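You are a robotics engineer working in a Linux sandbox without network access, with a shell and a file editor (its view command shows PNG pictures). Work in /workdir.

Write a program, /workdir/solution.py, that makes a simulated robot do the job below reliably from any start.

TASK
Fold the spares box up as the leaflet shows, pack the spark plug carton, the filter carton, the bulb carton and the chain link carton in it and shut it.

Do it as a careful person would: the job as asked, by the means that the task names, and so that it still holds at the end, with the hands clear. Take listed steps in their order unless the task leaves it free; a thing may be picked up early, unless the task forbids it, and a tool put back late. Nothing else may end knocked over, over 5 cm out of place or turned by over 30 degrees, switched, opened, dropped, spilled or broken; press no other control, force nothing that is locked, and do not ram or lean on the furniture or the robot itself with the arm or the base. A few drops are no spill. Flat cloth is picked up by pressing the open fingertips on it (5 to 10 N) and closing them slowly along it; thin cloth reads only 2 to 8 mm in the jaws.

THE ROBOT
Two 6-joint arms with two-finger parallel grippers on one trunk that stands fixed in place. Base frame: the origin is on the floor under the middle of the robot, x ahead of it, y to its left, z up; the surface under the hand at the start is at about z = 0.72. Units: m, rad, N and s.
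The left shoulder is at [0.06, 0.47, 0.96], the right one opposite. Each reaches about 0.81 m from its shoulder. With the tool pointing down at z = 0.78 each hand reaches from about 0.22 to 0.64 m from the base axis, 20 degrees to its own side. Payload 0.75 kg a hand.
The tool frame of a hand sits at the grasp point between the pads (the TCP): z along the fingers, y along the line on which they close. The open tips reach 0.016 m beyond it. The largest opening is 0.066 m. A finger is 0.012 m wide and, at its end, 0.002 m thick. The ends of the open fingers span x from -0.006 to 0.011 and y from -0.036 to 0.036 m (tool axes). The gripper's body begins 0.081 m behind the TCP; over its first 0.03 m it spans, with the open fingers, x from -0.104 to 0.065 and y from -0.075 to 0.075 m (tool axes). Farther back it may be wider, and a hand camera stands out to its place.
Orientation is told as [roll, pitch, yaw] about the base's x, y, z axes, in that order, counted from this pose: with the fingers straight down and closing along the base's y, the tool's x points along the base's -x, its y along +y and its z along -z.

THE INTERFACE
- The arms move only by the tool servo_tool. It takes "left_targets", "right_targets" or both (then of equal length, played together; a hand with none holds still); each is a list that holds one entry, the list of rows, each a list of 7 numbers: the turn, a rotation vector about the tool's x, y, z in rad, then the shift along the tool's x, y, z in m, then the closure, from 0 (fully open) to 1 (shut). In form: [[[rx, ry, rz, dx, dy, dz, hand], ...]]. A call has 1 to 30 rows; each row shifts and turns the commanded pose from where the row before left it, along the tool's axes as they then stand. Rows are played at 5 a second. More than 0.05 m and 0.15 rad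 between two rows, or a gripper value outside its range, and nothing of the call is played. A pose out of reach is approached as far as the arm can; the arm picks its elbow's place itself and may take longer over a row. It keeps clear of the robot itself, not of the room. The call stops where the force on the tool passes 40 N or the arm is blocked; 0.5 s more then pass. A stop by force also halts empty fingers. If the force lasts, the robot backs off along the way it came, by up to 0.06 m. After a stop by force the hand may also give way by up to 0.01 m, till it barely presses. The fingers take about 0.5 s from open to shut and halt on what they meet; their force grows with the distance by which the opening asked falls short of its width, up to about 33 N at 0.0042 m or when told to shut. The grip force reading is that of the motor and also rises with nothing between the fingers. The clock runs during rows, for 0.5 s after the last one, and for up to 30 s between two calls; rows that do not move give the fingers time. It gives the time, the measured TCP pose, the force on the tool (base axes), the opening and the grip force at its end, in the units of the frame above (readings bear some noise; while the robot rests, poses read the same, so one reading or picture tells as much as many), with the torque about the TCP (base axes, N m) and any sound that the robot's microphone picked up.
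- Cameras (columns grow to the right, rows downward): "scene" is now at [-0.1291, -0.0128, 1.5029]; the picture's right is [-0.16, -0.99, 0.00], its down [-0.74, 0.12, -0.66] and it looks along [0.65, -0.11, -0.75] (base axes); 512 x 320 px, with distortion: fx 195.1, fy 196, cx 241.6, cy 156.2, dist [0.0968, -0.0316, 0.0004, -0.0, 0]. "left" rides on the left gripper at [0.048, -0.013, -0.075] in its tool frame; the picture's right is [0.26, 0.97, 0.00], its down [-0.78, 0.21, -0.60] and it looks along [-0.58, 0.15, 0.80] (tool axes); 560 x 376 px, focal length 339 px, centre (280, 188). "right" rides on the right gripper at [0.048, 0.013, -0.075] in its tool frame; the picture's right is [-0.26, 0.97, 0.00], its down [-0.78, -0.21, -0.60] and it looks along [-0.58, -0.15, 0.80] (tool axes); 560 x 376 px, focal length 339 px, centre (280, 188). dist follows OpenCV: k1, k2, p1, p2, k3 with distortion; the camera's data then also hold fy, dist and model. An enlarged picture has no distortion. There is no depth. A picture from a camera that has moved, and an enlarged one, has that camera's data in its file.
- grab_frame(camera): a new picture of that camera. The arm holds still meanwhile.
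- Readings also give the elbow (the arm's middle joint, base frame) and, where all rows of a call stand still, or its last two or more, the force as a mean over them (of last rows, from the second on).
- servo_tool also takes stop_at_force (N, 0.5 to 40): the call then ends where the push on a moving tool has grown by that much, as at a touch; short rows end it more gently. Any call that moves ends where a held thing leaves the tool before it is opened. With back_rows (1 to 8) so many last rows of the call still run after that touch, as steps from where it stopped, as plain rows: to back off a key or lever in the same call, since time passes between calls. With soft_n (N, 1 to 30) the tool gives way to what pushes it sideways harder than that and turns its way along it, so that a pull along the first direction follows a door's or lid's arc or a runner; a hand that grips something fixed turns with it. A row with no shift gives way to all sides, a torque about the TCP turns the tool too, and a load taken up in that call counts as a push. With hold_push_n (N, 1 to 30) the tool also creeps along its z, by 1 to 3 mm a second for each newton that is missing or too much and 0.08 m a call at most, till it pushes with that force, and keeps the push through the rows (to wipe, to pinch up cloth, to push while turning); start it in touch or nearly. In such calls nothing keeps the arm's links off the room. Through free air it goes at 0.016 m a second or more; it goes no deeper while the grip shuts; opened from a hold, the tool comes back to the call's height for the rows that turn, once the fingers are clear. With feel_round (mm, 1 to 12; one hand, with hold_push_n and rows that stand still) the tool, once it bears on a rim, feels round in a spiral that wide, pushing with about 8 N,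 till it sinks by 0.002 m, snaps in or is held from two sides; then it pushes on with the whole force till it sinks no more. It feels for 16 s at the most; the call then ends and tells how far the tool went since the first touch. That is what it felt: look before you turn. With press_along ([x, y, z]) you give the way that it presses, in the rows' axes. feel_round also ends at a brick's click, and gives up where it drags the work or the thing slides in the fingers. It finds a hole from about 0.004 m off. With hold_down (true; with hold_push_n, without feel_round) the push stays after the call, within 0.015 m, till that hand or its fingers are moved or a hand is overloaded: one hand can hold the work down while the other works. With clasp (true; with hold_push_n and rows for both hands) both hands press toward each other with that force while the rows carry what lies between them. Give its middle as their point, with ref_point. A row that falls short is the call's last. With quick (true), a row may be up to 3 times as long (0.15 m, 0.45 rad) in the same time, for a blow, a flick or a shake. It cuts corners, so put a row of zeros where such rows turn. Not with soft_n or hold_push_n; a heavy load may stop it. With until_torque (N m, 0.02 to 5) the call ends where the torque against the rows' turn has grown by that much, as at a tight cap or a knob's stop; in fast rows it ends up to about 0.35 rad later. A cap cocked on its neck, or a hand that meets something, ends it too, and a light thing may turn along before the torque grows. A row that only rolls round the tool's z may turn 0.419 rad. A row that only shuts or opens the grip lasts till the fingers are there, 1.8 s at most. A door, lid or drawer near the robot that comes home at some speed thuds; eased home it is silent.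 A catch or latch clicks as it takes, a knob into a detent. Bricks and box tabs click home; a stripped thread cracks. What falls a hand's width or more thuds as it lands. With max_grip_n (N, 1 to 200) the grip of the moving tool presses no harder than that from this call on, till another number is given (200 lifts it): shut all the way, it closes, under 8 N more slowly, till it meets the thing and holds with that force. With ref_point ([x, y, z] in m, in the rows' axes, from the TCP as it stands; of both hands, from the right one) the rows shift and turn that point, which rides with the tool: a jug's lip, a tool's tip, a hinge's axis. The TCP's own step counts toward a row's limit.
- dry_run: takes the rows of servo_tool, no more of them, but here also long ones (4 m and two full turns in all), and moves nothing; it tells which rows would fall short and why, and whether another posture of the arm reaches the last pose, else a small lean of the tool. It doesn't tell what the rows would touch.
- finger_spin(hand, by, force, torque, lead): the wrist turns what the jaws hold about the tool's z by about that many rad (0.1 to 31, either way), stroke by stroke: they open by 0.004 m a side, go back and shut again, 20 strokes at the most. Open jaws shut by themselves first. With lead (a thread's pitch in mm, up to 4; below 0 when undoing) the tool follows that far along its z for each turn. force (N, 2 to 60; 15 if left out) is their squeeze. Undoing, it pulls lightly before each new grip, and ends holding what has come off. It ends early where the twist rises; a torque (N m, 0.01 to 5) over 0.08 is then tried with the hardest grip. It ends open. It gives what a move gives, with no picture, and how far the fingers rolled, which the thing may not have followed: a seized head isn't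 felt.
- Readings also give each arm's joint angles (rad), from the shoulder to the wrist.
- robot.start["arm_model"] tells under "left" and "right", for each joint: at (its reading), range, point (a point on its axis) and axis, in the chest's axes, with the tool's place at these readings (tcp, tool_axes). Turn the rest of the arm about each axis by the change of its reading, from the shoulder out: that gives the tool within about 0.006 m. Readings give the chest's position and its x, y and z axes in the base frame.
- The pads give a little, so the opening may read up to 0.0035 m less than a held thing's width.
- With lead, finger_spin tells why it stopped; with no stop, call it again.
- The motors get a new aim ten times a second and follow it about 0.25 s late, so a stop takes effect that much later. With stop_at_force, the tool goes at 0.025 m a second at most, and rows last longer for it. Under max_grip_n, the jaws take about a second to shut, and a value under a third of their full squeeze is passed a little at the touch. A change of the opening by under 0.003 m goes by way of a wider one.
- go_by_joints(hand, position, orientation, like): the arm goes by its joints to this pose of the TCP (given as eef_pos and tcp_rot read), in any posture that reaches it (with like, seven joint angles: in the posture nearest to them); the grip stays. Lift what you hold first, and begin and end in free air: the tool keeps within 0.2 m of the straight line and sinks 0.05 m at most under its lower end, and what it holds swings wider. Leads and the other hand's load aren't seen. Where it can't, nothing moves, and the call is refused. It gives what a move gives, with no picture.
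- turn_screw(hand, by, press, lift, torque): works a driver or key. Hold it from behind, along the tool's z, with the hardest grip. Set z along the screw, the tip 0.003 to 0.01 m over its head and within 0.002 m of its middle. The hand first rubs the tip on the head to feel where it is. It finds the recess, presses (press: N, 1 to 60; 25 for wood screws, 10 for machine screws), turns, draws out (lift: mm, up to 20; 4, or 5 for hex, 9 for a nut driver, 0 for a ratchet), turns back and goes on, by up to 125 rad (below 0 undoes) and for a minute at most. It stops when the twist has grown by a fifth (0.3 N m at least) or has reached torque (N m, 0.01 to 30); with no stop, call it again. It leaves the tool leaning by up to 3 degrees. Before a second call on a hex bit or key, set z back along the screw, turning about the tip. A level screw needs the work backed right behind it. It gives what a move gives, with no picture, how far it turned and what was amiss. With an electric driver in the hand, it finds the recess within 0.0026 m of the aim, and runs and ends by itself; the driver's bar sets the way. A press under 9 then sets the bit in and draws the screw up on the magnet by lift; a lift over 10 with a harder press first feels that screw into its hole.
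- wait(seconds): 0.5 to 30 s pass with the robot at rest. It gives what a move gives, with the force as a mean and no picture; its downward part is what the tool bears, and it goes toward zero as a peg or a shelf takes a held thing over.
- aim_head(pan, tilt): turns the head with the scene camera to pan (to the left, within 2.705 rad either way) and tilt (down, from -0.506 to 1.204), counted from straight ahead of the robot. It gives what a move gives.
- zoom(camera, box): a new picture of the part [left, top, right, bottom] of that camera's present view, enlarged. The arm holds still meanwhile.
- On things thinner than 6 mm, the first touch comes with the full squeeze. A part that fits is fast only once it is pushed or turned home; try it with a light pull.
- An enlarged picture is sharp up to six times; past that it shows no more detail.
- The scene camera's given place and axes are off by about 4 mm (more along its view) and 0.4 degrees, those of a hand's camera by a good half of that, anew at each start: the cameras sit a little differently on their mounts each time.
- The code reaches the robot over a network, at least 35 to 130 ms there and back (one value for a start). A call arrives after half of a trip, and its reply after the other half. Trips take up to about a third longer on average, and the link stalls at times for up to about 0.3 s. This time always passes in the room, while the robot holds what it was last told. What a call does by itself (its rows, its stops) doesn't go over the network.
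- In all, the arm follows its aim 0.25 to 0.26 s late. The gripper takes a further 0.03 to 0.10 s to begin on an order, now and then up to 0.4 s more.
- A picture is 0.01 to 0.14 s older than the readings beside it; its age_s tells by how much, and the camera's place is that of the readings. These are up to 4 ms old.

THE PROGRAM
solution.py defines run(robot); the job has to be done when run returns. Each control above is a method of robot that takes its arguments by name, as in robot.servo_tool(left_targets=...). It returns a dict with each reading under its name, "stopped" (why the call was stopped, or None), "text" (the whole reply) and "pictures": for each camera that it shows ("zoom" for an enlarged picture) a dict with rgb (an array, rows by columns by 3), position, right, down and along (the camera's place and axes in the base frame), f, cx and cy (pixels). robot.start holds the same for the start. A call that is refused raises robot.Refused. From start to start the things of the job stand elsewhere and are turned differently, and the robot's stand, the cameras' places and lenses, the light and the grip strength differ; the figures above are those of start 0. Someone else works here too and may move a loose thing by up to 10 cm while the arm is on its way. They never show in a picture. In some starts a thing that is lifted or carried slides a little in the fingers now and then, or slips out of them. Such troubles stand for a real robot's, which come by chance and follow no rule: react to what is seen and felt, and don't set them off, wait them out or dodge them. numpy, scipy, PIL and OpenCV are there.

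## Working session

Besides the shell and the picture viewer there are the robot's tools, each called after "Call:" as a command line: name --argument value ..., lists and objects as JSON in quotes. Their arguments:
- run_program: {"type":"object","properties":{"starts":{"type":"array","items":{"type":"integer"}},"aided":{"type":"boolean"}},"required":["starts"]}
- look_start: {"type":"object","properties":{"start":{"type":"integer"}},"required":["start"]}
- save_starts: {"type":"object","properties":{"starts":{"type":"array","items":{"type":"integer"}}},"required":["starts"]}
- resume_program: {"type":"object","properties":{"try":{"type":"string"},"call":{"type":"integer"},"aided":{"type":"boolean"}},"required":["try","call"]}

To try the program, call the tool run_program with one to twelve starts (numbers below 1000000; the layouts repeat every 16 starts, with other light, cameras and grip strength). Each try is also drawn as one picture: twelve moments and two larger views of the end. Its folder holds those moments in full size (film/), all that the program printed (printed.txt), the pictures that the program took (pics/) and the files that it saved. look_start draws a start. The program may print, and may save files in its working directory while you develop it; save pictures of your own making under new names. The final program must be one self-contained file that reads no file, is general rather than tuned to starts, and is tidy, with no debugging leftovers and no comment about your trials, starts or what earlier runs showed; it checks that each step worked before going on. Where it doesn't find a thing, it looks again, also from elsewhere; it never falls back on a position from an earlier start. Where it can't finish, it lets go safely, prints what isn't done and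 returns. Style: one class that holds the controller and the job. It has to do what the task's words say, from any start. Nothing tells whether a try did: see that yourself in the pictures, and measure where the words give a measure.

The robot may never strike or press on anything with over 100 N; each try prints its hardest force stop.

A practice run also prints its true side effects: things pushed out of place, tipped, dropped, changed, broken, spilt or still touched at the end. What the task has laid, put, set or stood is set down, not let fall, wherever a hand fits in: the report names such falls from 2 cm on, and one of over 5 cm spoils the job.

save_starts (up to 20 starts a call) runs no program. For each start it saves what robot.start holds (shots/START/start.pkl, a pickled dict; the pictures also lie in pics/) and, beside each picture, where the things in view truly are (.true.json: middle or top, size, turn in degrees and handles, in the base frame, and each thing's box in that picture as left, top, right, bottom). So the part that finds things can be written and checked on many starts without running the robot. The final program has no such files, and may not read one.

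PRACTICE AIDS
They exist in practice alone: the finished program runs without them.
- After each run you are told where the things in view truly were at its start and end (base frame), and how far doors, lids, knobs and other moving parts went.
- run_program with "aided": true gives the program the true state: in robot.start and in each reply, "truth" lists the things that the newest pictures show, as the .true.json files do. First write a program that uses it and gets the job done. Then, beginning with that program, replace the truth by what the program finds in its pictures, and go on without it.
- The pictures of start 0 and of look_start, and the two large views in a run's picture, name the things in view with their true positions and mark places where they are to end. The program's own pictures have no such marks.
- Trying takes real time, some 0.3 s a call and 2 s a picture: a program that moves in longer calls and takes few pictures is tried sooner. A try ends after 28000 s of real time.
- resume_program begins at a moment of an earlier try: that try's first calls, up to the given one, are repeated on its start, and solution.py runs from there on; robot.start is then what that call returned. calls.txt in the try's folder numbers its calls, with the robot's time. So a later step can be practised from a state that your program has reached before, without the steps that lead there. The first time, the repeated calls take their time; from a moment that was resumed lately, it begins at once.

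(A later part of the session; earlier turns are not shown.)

Call:
run_program --starts '[35,38,33,37,39,42,44,46]' --aided true

```text
start 35: the program ran to its end; ended at 1465 s after 491 calls; force stops 4, the hardest at 48 N; side effects: none; picture: runs/060_start35/film.png
truly, at the start (base frame, m): spares box middle [0.29, -0.215, 0.721], turned 115.0 degrees; spark plug carton middle [0.428, 0.02, 0.731], turned 77.0 degrees; spares box inside top [0.288, -0.215, 0.723], turned 115.0 degrees; filter carton middle [0.569, 0.17, 0.731], turned 24.0 degrees; bulb carton middle [0.472, 0.201, 0.73], turned -152.0 degrees; chain link carton middle [0.348, 0.043, 0.729], turned -70.0 degrees; box leaflet middle [0.676, 0.053, 0.853], turned -135.0 degrees; spares box right front ear middle [0.331, -0.073, 0.721], turned to -0.0 degrees (shut 90.0, open 0.0); spares box front wall middle [0.376, -0.174, 0.721], turned to -0.0 degrees (shut 90.0, open 0.0); spares box wall top middle [0.401, -0.162, 0.721], turned to -0.0 degrees (shut 90.0, open 0.0); spares box right side middle [0.243, -0.114, 0.721], turned to 0.0 degrees (shut 90.0, open 0.0); spares box inner wall middle [0.426, -0.151, 0.721], turned to 0.0 degrees (shut 90.0, open 0.0); spares box back wall middle [0.203, -0.255, 0.721], turned to -0.0 degrees (shut 90.0, open 0.0); spares box left front ear middle [0.425, -0.273, 0.721], turned to -0.0 degrees (shut 90.0, open 0.0); spares box left side middle [0.337, -0.315, 0.721], turned to 0.0 degrees (shut 90.0, open 0.0); spares box left back ear middle [0.251, -0.355, 0.721], turned to 0.0 degrees (shut 90.0, open 0.0)
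truly, at the end (base frame, m): spares box middle [0.387, -0.049, 0.721], turned 175.0 degrees; spark plug carton middle [0.341, -0.045, 0.734], turned 85.0 degrees; spares box inside top [0.387, -0.051, 0.723], turned 175.0 degrees; filter carton middle [0.437, -0.048, 0.734], turned -93.0 degrees; bulb carton middle [0.385, -0.076, 0.733], turned 84.0 degrees; chain link carton middle [0.388, -0.023, 0.732], turned -96.0 degrees
truly, parts that move: spares box right front ear turns from 90 (shut) to 0 (open) degrees: -0 at the start, -1.5 to 145.1 on the way, 89.6 at the end; spares box front wall turns from 90 (shut) to 0 (open) degrees: -0 at the start, -0 to 92.7 on the way, 89.5 at the end; spares box wall top turns from 90 (shut) to 0 (open) degrees: -0 at the start, -0 to 91.2 on the way, 80.5 at the end; spares box right side turns from 90 (shut) to 0 (open) degrees: 0 at the start, 0 to 137 on the way, 88.8 at the end; spares box inner wall turns from 90 (shut) to 0 (open) degrees: 0 at the start, -0.1 to 111.2 on the way, 98.6 at the end; spares box back wall turns from 90 (shut) to 0 (open) degrees: -0 at the start, -1.4 to 90.5 on the way, 49.6 at the end; spares box left front ear turns from 90 (shut) to 0 (open) degrees: -0 at the start, -1.2 to 145.7 on the way, 89.6 at the end; spares box left side turns from 90 (shut) to 0 (open) degrees: 0 at the start, 0 to 135.9 on the way, 89.3 at the end
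37 t79 cal True [-1.4  2.3  0.7] 0.34 0.77
277 t908 folded, clicks 2
409 t1256 FAILED shut the lid [65.9]
428 t1304 FAILED shut the lid [65.9]
447 t1352 FAILED shut the lid [65.7]
466 t1398 FAILED shut the lid [65.7]
485 t1446 FAILED shut the lid [65.9]
Not done: shutting the box (dev stop).

start 38: the program ran to its end; ended at 1316 s after 426 calls; force stops 0; side effects: none; picture: runs/060_start38/film.png
truly, at the start (base frame, m): spares box middle [0.266, -0.197, 0.721], turned 127.0 degrees; spark plug carton middle [0.312, 0.063, 0.731], turned -61.0 degrees; spares box inside top [0.264, -0.198, 0.723], turned 127.0 degrees; filter carton middle [0.419, 0.125, 0.731], turned 42.0 degrees; bulb carton middle [0.505, 0.263, 0.73], turned -142.0 degrees; chain link carton middle [0.424, 0.223, 0.729], turned -63.0 degrees; spares box wall top middle [0.364, -0.124, 0.721], turned to -0.0 degrees (shut 90.0, open 0.0); spares box front wall middle [0.342, -0.14, 0.721], turned to -0.0 degrees (shut 90.0, open 0.0); spares box inner wall middle [0.386, -0.108, 0.721], turned to 0.0 degrees (shut 90.0, open 0.0); spares box left front ear middle [0.41, -0.228, 0.721], turned to -0.0 degrees (shut 90.0, open 0.0); spares box left side middle [0.332, -0.286, 0.721], turned to 0.0 degrees (shut 90.0, open 0.0); spares box right front ear middle [0.278, -0.05, 0.721], turned to -0.0 degrees (shut 90.0, open 0.0); spares box right side middle [0.199, -0.109, 0.721], turned to 0.0 degrees (shut 90.0, open 0.0); spares box back wall middle [0.189, -0.255, 0.721], turned to -0.0 degrees (shut 90.0, open 0.0); spares box left back ear middle [0.255, -0.343, 0.721], turned to 0.0 degrees (shut 90.0, open 0.0); box leaflet middle [0.613, 0.09, 0.853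], turned -138.0 degrees
truly, at the end (base frame, m): spares box middle [0.312, -0.119, 0.721], turned -176.0 degrees; bulb carton middle [0.308, -0.151, 0.733], turned 93.0 degrees
truly, parts that move: spares box wall top turns from 90 (shut) to 0 (open) degrees: -0 at the start, -0 to 96.1 on the way, 80 at the end; spares box front wall turns from 90 (shut) to 0 (open) degrees: -0 at the start, -0.1 to 93.2 on the way, 89.5 at the end; spares box inner wall turns from 90 (shut) to 0 (open) degrees: 0 at the start, 0 to 109.9 on the way, 99 at the end; spares box left front ear turns from 90 (shut) to 0 (open) degrees: -0 at the start, -1.2 to 139.4 on the way, 89.6 at the end; spares box left side turns from 90 (shut) to 0 (open) degrees: 0 at the start, 0 to 136.6 on the way, 89.3 at the end; spares box right front ear turns from 90 (shut) to 0 (open) degrees: -0 at the start, -1.3 to 146.4 on the way, 89.6 at the end; spares box right side turns from 90 (shut) to 0 (open) degrees: 0 at the start, 0 to 136.8 on the way, 89.3 at the end; spares box back wall turns from 90 (shut) to 0 (open) degrees: -0 at the start, -1.3 to 90.5 on the way, 87.4 at the end
36 t78 cal True [-0.8  0.3 -0.2] 0.26 0.41
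285 t927 folded, clicks 2
The box is folded, packed and shut.

start 33: the program ran to its end; ended at 1496 s after 456 calls; force stops 0; side effects: none; picture: runs/060_start33/film.png
truly, at the start (base frame, m): spares box middle [0.324, -0.259, 0.721], turned 108.0 degrees; spark plug carton middle [0.342, -0.025, 0.731], turned 132.0 degrees; spares box inside top [0.322, -0.259, 0.723], turned 108.0 degrees; filter carton middle [0.444, 0.063, 0.731], turned 170.0 degrees; bulb carton middle [0.539, 0.118, 0.73], turned -125.0 degrees; chain link carton middle [0.615, 0.246, 0.729], turned -96.0 degrees; spares box front wall middle [0.415, -0.23, 0.721], turned to -0.0 degrees (shut 90.0, open 0.0); spares box wall top middle [0.442, -0.222, 0.721], turned to -0.0 degrees (shut 90.0, open 0.0); spares box right side middle [0.291, -0.153, 0.721], turned to 0.0 degrees (shut 90.0, open 0.0); spares box right front ear middle [0.384, -0.124, 0.721], turned to -0.0 degrees (shut 90.0, open 0.0); spares box inner wall middle [0.467, -0.214, 0.721], turned to 0.0 degrees (shut 90.0, open 0.0); spares box back wall middle [0.233, -0.288, 0.721], turned to -0.0 degrees (shut 90.0, open 0.0); spares box left side middle [0.357, -0.364, 0.721], turned to 0.0 degrees (shut 90.0, open 0.0); spares box left front ear middle [0.45, -0.335, 0.721], turned to -0.0 degrees (shut 90.0, open 0.0); spares box left back ear middle [0.267, -0.393, 0.721], turned to 0.0 degrees (shut 90.0, open 0.0)
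truly, at the end (base frame, m): spares box middle [0.344, -0.118, 0.721], turned 173.0 degrees; chain link carton middle [0.34, -0.1, 0.732], turned 172.0 degrees
truly, parts that move: spares box front wall turns from 90 (shut) to 0 (open) degrees: -0 at the start, -0.1 to 92.6 on the way, 89.5 at the end; spares box wall top turns from 90 (shut) to 0 (open) degrees: -0 at the start, -0 to 96.3 on the way, 80.6 at the end; spares box right side turns from 90 (shut) to 0 (open) degrees: 0 at the start, 0 to 137 on the way, 89.5 at the end; spares box right front ear turns from 90 (shut) to 0 (open) degrees: -0 at the start, -1.4 to 143.6 on the way, 89.6 at the end; spares box inner wall turns from 90 (shut) to 0 (open) degrees: 0 at the start, -0.1 to 109.9 on the way, 98.4 at the end; spares box back wall turns from 90 (shut) to 0 (open) degrees: -0 at the start, -9.1 to 90.6 on the way, 87.4 at the end; spares box left side turns from 90 (shut) to 0 (open) degrees: 0 at the start, 0 to 136.9 on the way, 89.5 at the end; spares box left front ear turns from 90 (shut) to 0 (open) degrees: -0 at the start, -1.5 to 145.2 on the way, 89.6 at the end
36 t85 cal True [5.9 4.3 0. ] 0.30 1.93
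208 t685 FAILED raise a wing [6.2, 10.1]
320 t1137 folded, clicks 2
The box is folded, packed and shut.

start 37: the program ran to its end; ended at 1155 s after 343 calls; force stops 1, the hardest at 40 N; side effects: none; picture: runs/060_start37/film.png
truly, at the start (base frame, m): spares box middle [0.322, -0.216, 0.721], turned 113.0 degrees; spark plug carton middle [0.456, -0.023, 0.731], turned 132.0 degrees; spares box inside top [0.32, -0.216, 0.723], turned 113.0 degrees; filter carton middle [0.522, 0.071, 0.731], turned -119.0 degrees; bulb carton middle [0.657, 0.146, 0.73], turned -105.0 degrees; chain link carton middle [0.553, -0.005, 0.729], turned -45.0 degrees; spares box front wall middle [0.41, -0.178, 0.721], turned to -0.0 degrees (shut 90.0, open 0.0); spares box left side middle [0.365, -0.317, 0.721], turned to -0.0 degrees (shut 90.0, open 0.0); spares box wall top middle [0.435, -0.167, 0.721], turned to -0.0 degrees (shut 90.0, open 0.0); spares box left front ear middle [0.454, -0.279, 0.721], turned to -0.0 degrees (shut 90.0, open 0.0); spares box back wall middle [0.233, -0.253, 0.721], turned to -0.0 degrees (shut 90.0, open 0.0); spares box inner wall middle [0.46, -0.157, 0.721], turned to -0.0 degrees (shut 90.0, open 0.0); spares box right side middle [0.278, -0.114, 0.721], turned to -0.0 degrees (shut 90.0, open 0.0); spares box right front ear middle [0.368, -0.076, 0.721], turned to -0.0 degrees (shut 90.0, open 0.0); spares box left back ear middle [0.277, -0.354, 0.721], turned to 0.0 degrees (shut 90.0, open 0.0); box leaflet middle [0.746, -0.018, 0.853], turned -135.0 degrees
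truly, at the end (base frame, m): spares box middle [0.447, -0.393, 0.721], turned 12.0 degrees; spark plug carton middle [0.456, -0.023, 0.731], turned 132.0 degrees; spares box inside top [0.446, -0.392, 0.723], turned 12.0 degrees; filter carton middle [0.522, 0.071, 0.731], turned -119.0 degrees; bulb carton middle [0.657, 0.146, 0.73], turned -105.0 degrees; chain link carton middle [0.553, -0.005, 0.729], turned -45.0 degrees; spares box left front ear middle [0.404, -0.472, 0.746], turned to 89.6 degrees (shut 90.0, open 0.0); spares box wall top middle [0.461, -0.46, 0.77], turned to 76.1 degrees (shut 90.0, open 0.0); spares box front wall middle [0.461, -0.464, 0.746], turned to 89.6 degrees (shut 90.0, open 0.0); spares box inner wall middle [0.46, -0.457, 0.747], turned to 102.8 degrees (shut 90.0, open 0.0); spares box left side middle [0.361, -0.411, 0.746], turned to 88.6 degrees (shut 90.0, open 0.0); spares box right front ear middle [0.517, -0.449, 0.746], turned to 89.6 degrees (shut 90.0, open 0.0); spares box left back ear middle [0.374, -0.337, 0.746], turned to 86.6 degrees (shut 90.0, open 0.0); spares box right side middle [0.532, -0.376, 0.746], turned to 88.6 degrees (shut 90.0, open 0.0); spares box left lid wing middle [0.337, -0.251, 0.8], turned to 98.8 degrees (shut 90.0, open 0.0); spares box back wall middle [0.428, -0.303, 0.735], turned to 33.0 degrees (shut 90.0, open 0.0)
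truly, parts that move: spares box front wall turns from 90 (shut) to 0 (open) degrees: -0 at the start, -0 to 92.8 on the way, 89.6 at the end; spares box left side turns from 90 (shut) to 0 (open) degrees: -0 at the start, -0.1 to 136.4 on the way, 88.6 at the end; spares box wall top turns from 90 (shut) to 0 (open) degrees: -0 at the start, -0 to 82.8 on the way, 76.1 at the end; spares box left front ear turns from 90 (shut) to 0 (open) degrees: -0 at the start, -1.1 to 145.9 on the way, 89.6 at the end; spares box back wall turns from 90 (shut) to 0 (open) degrees: -0 at the start, -1.1 to 85.8 on the way, 33 at the end; spares box inner wall turns from 90 (shut) to 0 (open) degrees: -0 at the start, -0 to 110.9 on the way, 102.8 at the end; spares box right side turns from 90 (shut) to 0 (open) degrees: -0 at the start, -0 to 138.1 on the way, 88.6 at the end; spares box right front ear turns from 90 (shut) to 0 (open) degrees: -0 at the start, -2.5 to 138.7 on the way, 89.6 at the end
35 t74 cal True [-6.4  3.  -0.1] 0.52 0.76
327 t1060 fold in a wing [18.7] [ 416. -383.   17.] moved [-2.  9. -2.] bac23 w-99 | q156 [12. -7.  1.] tuc5 w--87
331 t1075 fold in a wing [] [ 416. -383.   17.] moved [-12.   7.  -1.] bac34 tuc39 w+93 w-96 | q282 [13.  4.  9.] fro-21 bac-20 s+-23 fe+-91 be+6 fe--10 be--84
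334 t1100 fold in a wing [] [ 416. -383.   17.] moved [-13.  -4.  -9.] tuc63 w-101 | q421 [  4. -11.   0.] fro-14 inn-19 bac-34 s+-10
337 t1127 BOX MOVED [ 1.8  1.5 -0.2]
337 t1127 FAILED fold the inner wall over []
Not done: folding the box, packing the cartons, shutting the box (dev loop).

start 39: the program ran to its end; ended at 188 s after 94 calls; force stops 0; side effects: none; picture: runs/060_start39/film.png
truly, at the start (base frame, m): spares box middle [0.363, -0.183, 0.721], turned 166.0 degrees; spark plug carton middle [0.53, 0.109, 0.731], turned -149.0 degrees; spares box inside top [0.363, -0.184, 0.723], turned 166.0 degrees; filter carton middle [0.582, 0.08, 0.731], turned 47.0 degrees; bulb carton middle [0.396, 0.074, 0.73], turned 158.0 degrees; chain link carton middle [0.566, 0.208, 0.729], turned 38.0 degrees; spares box back wall middle [0.341, -0.276, 0.721], turned to -0.0 degrees (shut 90.0, open 0.0); spares box left side middle [0.471, -0.209, 0.721], turned to 0.0 degrees (shut 90.0, open 0.0); spares box left back ear middle [0.448, -0.301, 0.721], turned to 0.0 degrees (shut 90.0, open 0.0); spares box front wall middle [0.385, -0.09, 0.721], turned to -0.0 degrees (shut 90.0, open 0.0); spares box left front ear middle [0.493, -0.114, 0.721], turned to -0.0 degrees (shut 90.0, open 0.0); spares box lid middle [0.319, -0.364, 0.721], turned to -0.0 degrees (shut 90.0, open 0.0); spares box right side middle [0.255, -0.157, 0.721], turned to 0.0 degrees (shut 90.0, open 0.0); spares box right back ear middle [0.233, -0.249, 0.721], turned to 0.0 degrees (shut 90.0, open 0.0); spares box left lid wing middle [0.416, -0.39, 0.721], turned to 0.0 degrees (shut 90.0, open 0.0); spares box wall top middle [0.392, -0.063, 0.721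], turned to -0.0 degrees (shut 90.0, open 0.0)
truly, at the end (base frame, m): spares box middle [0.312, -0.167, 0.722], turned 165.0 degrees; spark plug carton middle [0.53, 0.109, 0.731], turned -149.0 degrees; spares box inside top [0.312, -0.168, 0.723], turned 165.0 degrees; filter carton middle [0.582, 0.08, 0.731], turned 47.0 degrees; bulb carton middle [0.396, 0.074, 0.73], turned 158.0 degrees; chain link carton middle [0.566, 0.208, 0.729], turned 38.0 degrees; spares box lid flap middle [0.244, -0.43, 0.722], turned to 0.0 degrees (shut 90.0, open 0.0); spares box left lid wing middle [0.361, -0.375, 0.722], turned to 0.2 degrees (shut 90.0, open 0.0); spares box lid middle [0.265, -0.347, 0.722], turned to -0.0 degrees (shut 90.0, open 0.0); spares box left back ear middle [0.395, -0.287, 0.722], turned to 0.0 degrees (shut 90.0, open 0.0); spares box right lid wing middle [0.168, -0.324, 0.722], turned to 0.0 degrees (shut 90.0, open 0.0)
truly, parts that move: spares box back wall turns from 90 (shut) to 0 (open) degrees: -0 at the start, -0 to 0.1 on the way, 0 at the end; spares box left side turns from 90 (shut) to 0 (open) degrees: 0 at the start, 0 to 0.1 on the way, 0 at the end; spares box left back ear turns from 90 (shut) to 0 (open) degrees: 0 at the start, 0 to 0.1 on the way, 0 at the end; spares box front wall turns from 90 (shut) to 0 (open) degrees: -0 at the start, -0 to -0 on the way, -0 at the end; spares box left front ear turns from 90 (shut) to 0 (open) degrees: -0 at the start, -0 to -0 on the way, 0 at the end; spares box lid turns from 90 (shut) to 0 (open) degrees: -0 at the start, -0.1 to -0 on the way, -0 at the end; spares box right side turns from 90 (shut) to 0 (open) degrees: 0 at the start, 0 to 0.1 on the way, 0.1 at the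 end; spares box right back ear turns from 90 (shut) to 0 (open) degrees: 0 at the start, 0 to 0.3 on the way, 0.3 at the end
39 t92 cal True [-0.9 -2.6 -0.2] 0.33 0.39
Not done: folding the box, packing the cartons, shutting the box (dev stop).

start 42: the program ran to its end; ended at 1628 s after 526 calls; force stops 0; side effects: none; picture: runs/060_start42/film.png
truly, at the start (base frame, m): spares box middle [0.308, -0.108, 0.721], turned 153.0 degrees; spark plug carton middle [0.428, 0.105, 0.731], turned 58.0 degrees; spares box inside top [0.308, -0.109, 0.723], turned 153.0 degrees; filter carton middle [0.488, 0.177, 0.731], turned 163.0 degrees; bulb carton middle [0.56, 0.135, 0.73], turned -32.0 degrees; chain link carton middle [0.53, 0.264, 0.729], turned -117.0 degrees; spares box front wall middle [0.352, -0.023, 0.721], turned to -0.0 degrees (shut 90.0, open 0.0); spares box left side middle [0.407, -0.158, 0.721], turned to 0.0 degrees (shut 90.0, open 0.0); spares box wall top middle [0.365, 0.002, 0.721], turned to -0.0 degrees (shut 90.0, open 0.0); spares box left front ear middle [0.451, -0.072, 0.721], turned to -0.0 degrees (shut 90.0, open 0.0); spares box inner wall middle [0.377, 0.026, 0.721], turned to 0.0 degrees (shut 90.0, open 0.0); spares box right front ear middle [0.254, 0.029, 0.721], turned to -0.0 degrees (shut 90.0, open 0.0); spares box back wall middle [0.265, -0.193, 0.721], turned to -0.0 degrees (shut 90.0, open 0.0); spares box right side middle [0.21, -0.057, 0.721], turned to 0.0 degrees (shut 90.0, open 0.0); spares box left back ear middle [0.363, -0.243, 0.721], turned to 0.0 degrees (shut 90.0, open 0.0); spares box lid middle [0.223, -0.274, 0.721], turned to -0.0 degrees (shut 90.0, open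 0.0)
truly, at the end (base frame, m): spares box middle [0.373, -0.113, 0.721], turned 177.0 degrees; chain link carton middle [0.369, -0.086, 0.732], turned 89.0 degrees
truly, parts that move: spares box front wall turns from 90 (shut) to 0 (open) degrees: -0 at the start, -0 to 91.9 on the way, 89.5 at the end; spares box left side turns from 90 (shut) to 0 (open) degrees: 0 at the start, 0 to 136.8 on the way, 89.6 at the end; spares box wall top turns from 90 (shut) to 0 (open) degrees: -0 at the start, -0 to 95 on the way, 77.8 at the end; spares box left front ear turns from 90 (shut) to 0 (open) degrees: -0 at the start, -1.5 to 144.3 on the way, 89.6 at the end; spares box inner wall turns from 90 (shut) to 0 (open) degrees: 0 at the start, 0 to 108.4 on the way, 101.2 at the end; spares box right front ear turns from 90 (shut) to 0 (open) degrees: -0 at the start, -1.5 to 141.1 on the way, 89.6 at the end; spares box back wall turns from 90 (shut) to 0 (open) degrees: -0 at the start, -1.2 to 90.8 on the way, 87.4 at the end; spares box right side turns from 90 (shut) to 0 (open) degrees: 0 at the start, 0 to 137.1 on the way, 89.2 at the end
36 t88 cal True [-2.1 -0.5 -0.2] 0.36 0.60
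329 t1110 folded, clicks 2
442 t1384 FAILED shut the lid [64.7]
461 t1433 FAILED shut the lid [63.4]
479 t1481 FAILED shut the lid [64.5]
497 t1530 FAILED shut the lid [64.5]
The box is folded, packed and shut.

start 44: the program ran to its end; ended at 1766 s after 572 calls; force stops 4, the hardest at 48 N; side effects: none; picture: runs/060_start44/film.png
truly, at the start (base frame, m): spares box middle [0.289, -0.202, 0.721], turned 122.0 degrees; spark plug carton middle [0.615, 0.136, 0.731], turned 79.0 degrees; spares box inside top [0.287, -0.203, 0.723], turned 122.0 degrees; filter carton middle [0.384, 0.013, 0.731], turned -62.0 degrees; bulb carton middle [0.453, 0.095, 0.73], turned 11.0 degrees; chain link carton middle [0.545, 0.085, 0.729], turned 80.0 degrees; spares box front wall middle [0.37, -0.151, 0.721], turned to -0.0 degrees (shut 90.0, open 0.0); spares box wall top middle [0.393, -0.137, 0.721], turned to -0.0 degrees (shut 90.0, open 0.0); spares box left front ear middle [0.43, -0.244, 0.721], turned to -0.0 degrees (shut 90.0, open 0.0); spares box inner wall middle [0.416, -0.123, 0.721], turned to -0.0 degrees (shut 90.0, open 0.0); spares box left side middle [0.348, -0.296, 0.721], turned to 0.0 degrees (shut 90.0, open 0.0); spares box right front ear middle [0.313, -0.057, 0.721], turned to -0.0 degrees (shut 90.0, open 0.0); spares box right side middle [0.23, -0.108, 0.721], turned to 0.0 degrees (shut 90.0, open 0.0); spares box back wall middle [0.208, -0.253, 0.721], turned to -0.0 degrees (shut 90.0, open 0.0); spares box left back ear middle [0.267, -0.346, 0.721], turned to 0.0 degrees (shut 90.0, open 0.0); box leaflet middle [0.676, -0.018, 0.853], turned -135.0 degrees
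truly, at the end (base frame, m): spares box middle [0.388, -0.053, 0.721], turned -179.0 degrees; spark plug carton middle [0.336, -0.063, 0.734], turned 92.0 degrees; spares box inside top [0.388, -0.055, 0.723], turned -179.0 degrees; filter carton middle [0.435, -0.057, 0.734], turned -89.0 degrees; bulb carton middle [0.385, -0.083, 0.733], turned -92.0 degrees; chain link carton middle [0.38, -0.035, 0.732], turned 1.0 degrees
truly, parts that move: spares box front wall turns from 90 (shut) to 0 (open) degrees: -0 at the start, -0.1 to 94.9 on the way, 89.5 at the end; spares box wall top turns from 90 (shut) to 0 (open) degrees: -0 at the start, -0 to 93.7 on the way, 80.3 at the end; spares box left front ear turns from 90 (shut) to 0 (open) degrees: -0 at the start, -1.4 to 145.1 on the way, 89.6 at the end; spares box inner wall turns from 90 (shut) to 0 (open) degrees: -0 at the start, -0 to 110.2 on the way, 98.7 at the end; spares box left side turns from 90 (shut) to 0 (open) degrees: 0 at the start, 0 to 136.9 on the way, 89.3 at the end; spares box right front ear turns from 90 (shut) to 0 (open) degrees: -0 at the start, -2.1 to 145.5 on the way, 89.6 at the end; spares box right side turns from 90 (shut) to 0 (open) degrees: 0 at the start, 0 to 137.9 on the way, 89.2 at the end; spares box back wall turns from 90 (shut) to 0 (open) degrees: -0 at the start, -1.2 to 90.5 on the way, 48.6 at the end
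37 t83 cal True [-3.4 -2.3 -0.7] 0.42 0.79
214 t630 FAILED raise a wing [0.0]
234 t697 fold in a wing [20.2] [ 282. -426.  322.] moved [-5.  5.  5.]  | q254 [ 5. -8.  9.] be+6 w+-30
238 t712 fold in a wing [] [ 282. -426.  322.] moved [-5.  8. -9.]  | q484 [7. 2. 5.] bac-7 be+10
249 t769 fold in a wing [] [ 281. -425.  328.] moved [-6. -1. -4.] w-1 | q461 [2. 4. 1.] bac-10 tuc36 be+8 w+-7
333 t1123 folded, clicks 2
480 t1498 FAILED shut the lid [65.9, 53.8, 32.6, 35.8]
500 t1554 FAILED shut the lid [65.9]
520 t1604 FAILED shut the lid [65.9]
542 t1665 FAILED shut the lid [65.9]
565 t1737 FAILED shut the lid [66.2]
Not done: shutting the box (dev stop).

start 46: the program ran to its end; ended at 1481 s after 476 calls; force stops 0; side effects: none; picture: runs/060_start46/film.png
truly, at the start (base frame, m): spares box middle [0.36, -0.146, 0.721], turned 157.0 degrees; spark plug carton middle [0.498, 0.109, 0.731], turned 107.0 degrees; spares box inside top [0.359, -0.147, 0.723], turned 157.0 degrees; filter carton middle [0.634, 0.281, 0.731], turned -87.0 degrees; bulb carton middle [0.584, 0.138, 0.73], turned 163.0 degrees; chain link carton middle [0.641, 0.173, 0.729], turned 169.0 degrees; spares box right front ear middle [0.296, -0.013, 0.721], turned to -0.0 degrees (shut 90.0, open 0.0); spares box right side middle [0.258, -0.103, 0.721], turned to 0.0 degrees (shut 90.0, open 0.0); spares box front wall middle [0.397, -0.057, 0.721], turned to -0.0 degrees (shut 90.0, open 0.0); spares box wall top middle [0.407, -0.032, 0.721], turned to -0.0 degrees (shut 90.0, open 0.0); spares box inner wall middle [0.418, -0.007, 0.721], turned to 0.0 degrees (shut 90.0, open 0.0); spares box right back ear middle [0.221, -0.191, 0.721], turned to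 0.0 degrees (shut 90.0, open 0.0); spares box back wall middle [0.323, -0.234, 0.721], turned to -0.0 degrees (shut 90.0, open 0.0); spares box left front ear middle [0.499, -0.099, 0.721], turned to -0.0 degrees (shut 90.0, open 0.0); spares box left side middle [0.462, -0.188, 0.721], turned to 0.0 degrees (shut 90.0, open 0.0); spares box right lid wing middle [0.195, -0.282, 0.721], turned to 0.0 degrees (shut 90.0, open 0.0)
truly, at the end (base frame, m): spares box middle [0.355, -0.088, 0.721], turned -173.0 degrees; spark plug carton middle [0.304, -0.097, 0.734], turned 92.0 degrees; spares box inside top [0.355, -0.089, 0.723], turned -173.0 degrees; filter carton middle [0.391, -0.076, 0.734], turned -84.0 degrees; bulb carton middle [0.351, -0.12, 0.733], turned 97.0 degrees; chain link carton middle [0.347, -0.074, 0.732], turned 97.0 degrees; spares box lid flap middle [0.373, -0.237, 0.892], turned to 60.6 degrees (shut 90.0, open 0.0); spares box right lid wing middle [0.289, -0.215, 0.826], turned to 93.4 degrees (shut 90.0, open 0.0); spares box lid middle [0.371, -0.22, 0.816], turned to 19.6 degrees (shut 90.0, open 0.0)
truly, parts that move: spares box right front ear turns from 90 (shut) to 0 (open) degrees: -0 at the start, -1.9 to 143.7 on the way, 89.6 at the end; spares box right side turns from 90 (shut) to 0 (open) degrees: 0 at the start, 0 to 137.6 on the way, 88.7 at the end; spares box front wall turns from 90 (shut) to 0 (open) degrees: -0 at the start, -0 to 93.4 on the way, 89.5 at the end; spares box wall top turns from 90 (shut) to 0 (open) degrees: -0 at the start, -0 to 94.9 on the way, 78.8 at the end; spares box inner wall turns from 90 (shut) to 0 (open) degrees: 0 at the start, 0 to 110.1 on the way, 100.2 at the end; spares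 box right back ear turns from 90 (shut) to 0 (open) degrees: 0 at the start, -3.8 to 138.8 on the way, 85.3 at the end; spares box back wall turns from 90 (shut) to 0 (open) degrees: -0 at the start, -1.2 to 90.8 on the way, 45.4 at the end; spares box left front ear turns from 90 (shut) to 0 (open) degrees: -0 at the start, -2.4 to 143.4 on the way, 89.6 at the end
38 t91 cal True [2.7 0.8 0.7] 0.47 0.69
296 t1015 folded, clicks 2
398 t1274 FAILED shut the lid [64.2]
416 t1322 FAILED shut the lid [63.7]
434 t1370 FAILED shut the lid [63.7]
452 t1415 FAILED shut the lid [63.9]
470 t1462 FAILED shut the lid [64.2]
Not done: shutting the box (dev stop).
```

```bash
cd /workdir; mkdir -p old/r060; cp src/*.py old/r060
```

```text
(no output)
```

```bash
cd /workdir && ls && ls runs 2>/dev/null | tail -20; cat tools/lg.sh; wc -l src/*.py
```

```text
old
pics
runs
shots
solution.py
src
start0
tmp
tools
053_start4
054_start4
055_start4
056_start4
057_start4
058_start4
059_start16
059_start19
059_start22
059_start25
059_start28
059_start29
060_start33
060_start35
060_start37
060_start38
060_start39
060_start42
060_start44
060_start46
#!/bin/bash
# lg.sh RUN_startN FROM TO : log lines by call number
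awk -v a=${2:-0} -v b=${3:-9999} '$1>=a && $1<=b' /workdir/runs/$1*/log.txt | sed -E 's/ t[0-9]+ / /; s/\. / /g; s/\.\]/]/g; s/\[ +/[/g; s/ +/ /g; s/ moved \[-?[01] -?[01] -?[01]\]//; s/fold (up|in) (a|an|the) //; s/-0( |\])/0\1/g' | cut -c1-${4:-150}
   418 src/a_geom.py
   137 src/b_motion.py
   351 src/c_vision.py
   256 src/common.py
   121 src/d_plan.py
   107 src/dev.py
   152 src/e_moves.py
     3 src/exp.py
   220 src/f_job.py
   135 src/g_pack.py
    62 src/kin.py
  1534 src/lib.py
     1 src/state.py
  3497 total
```

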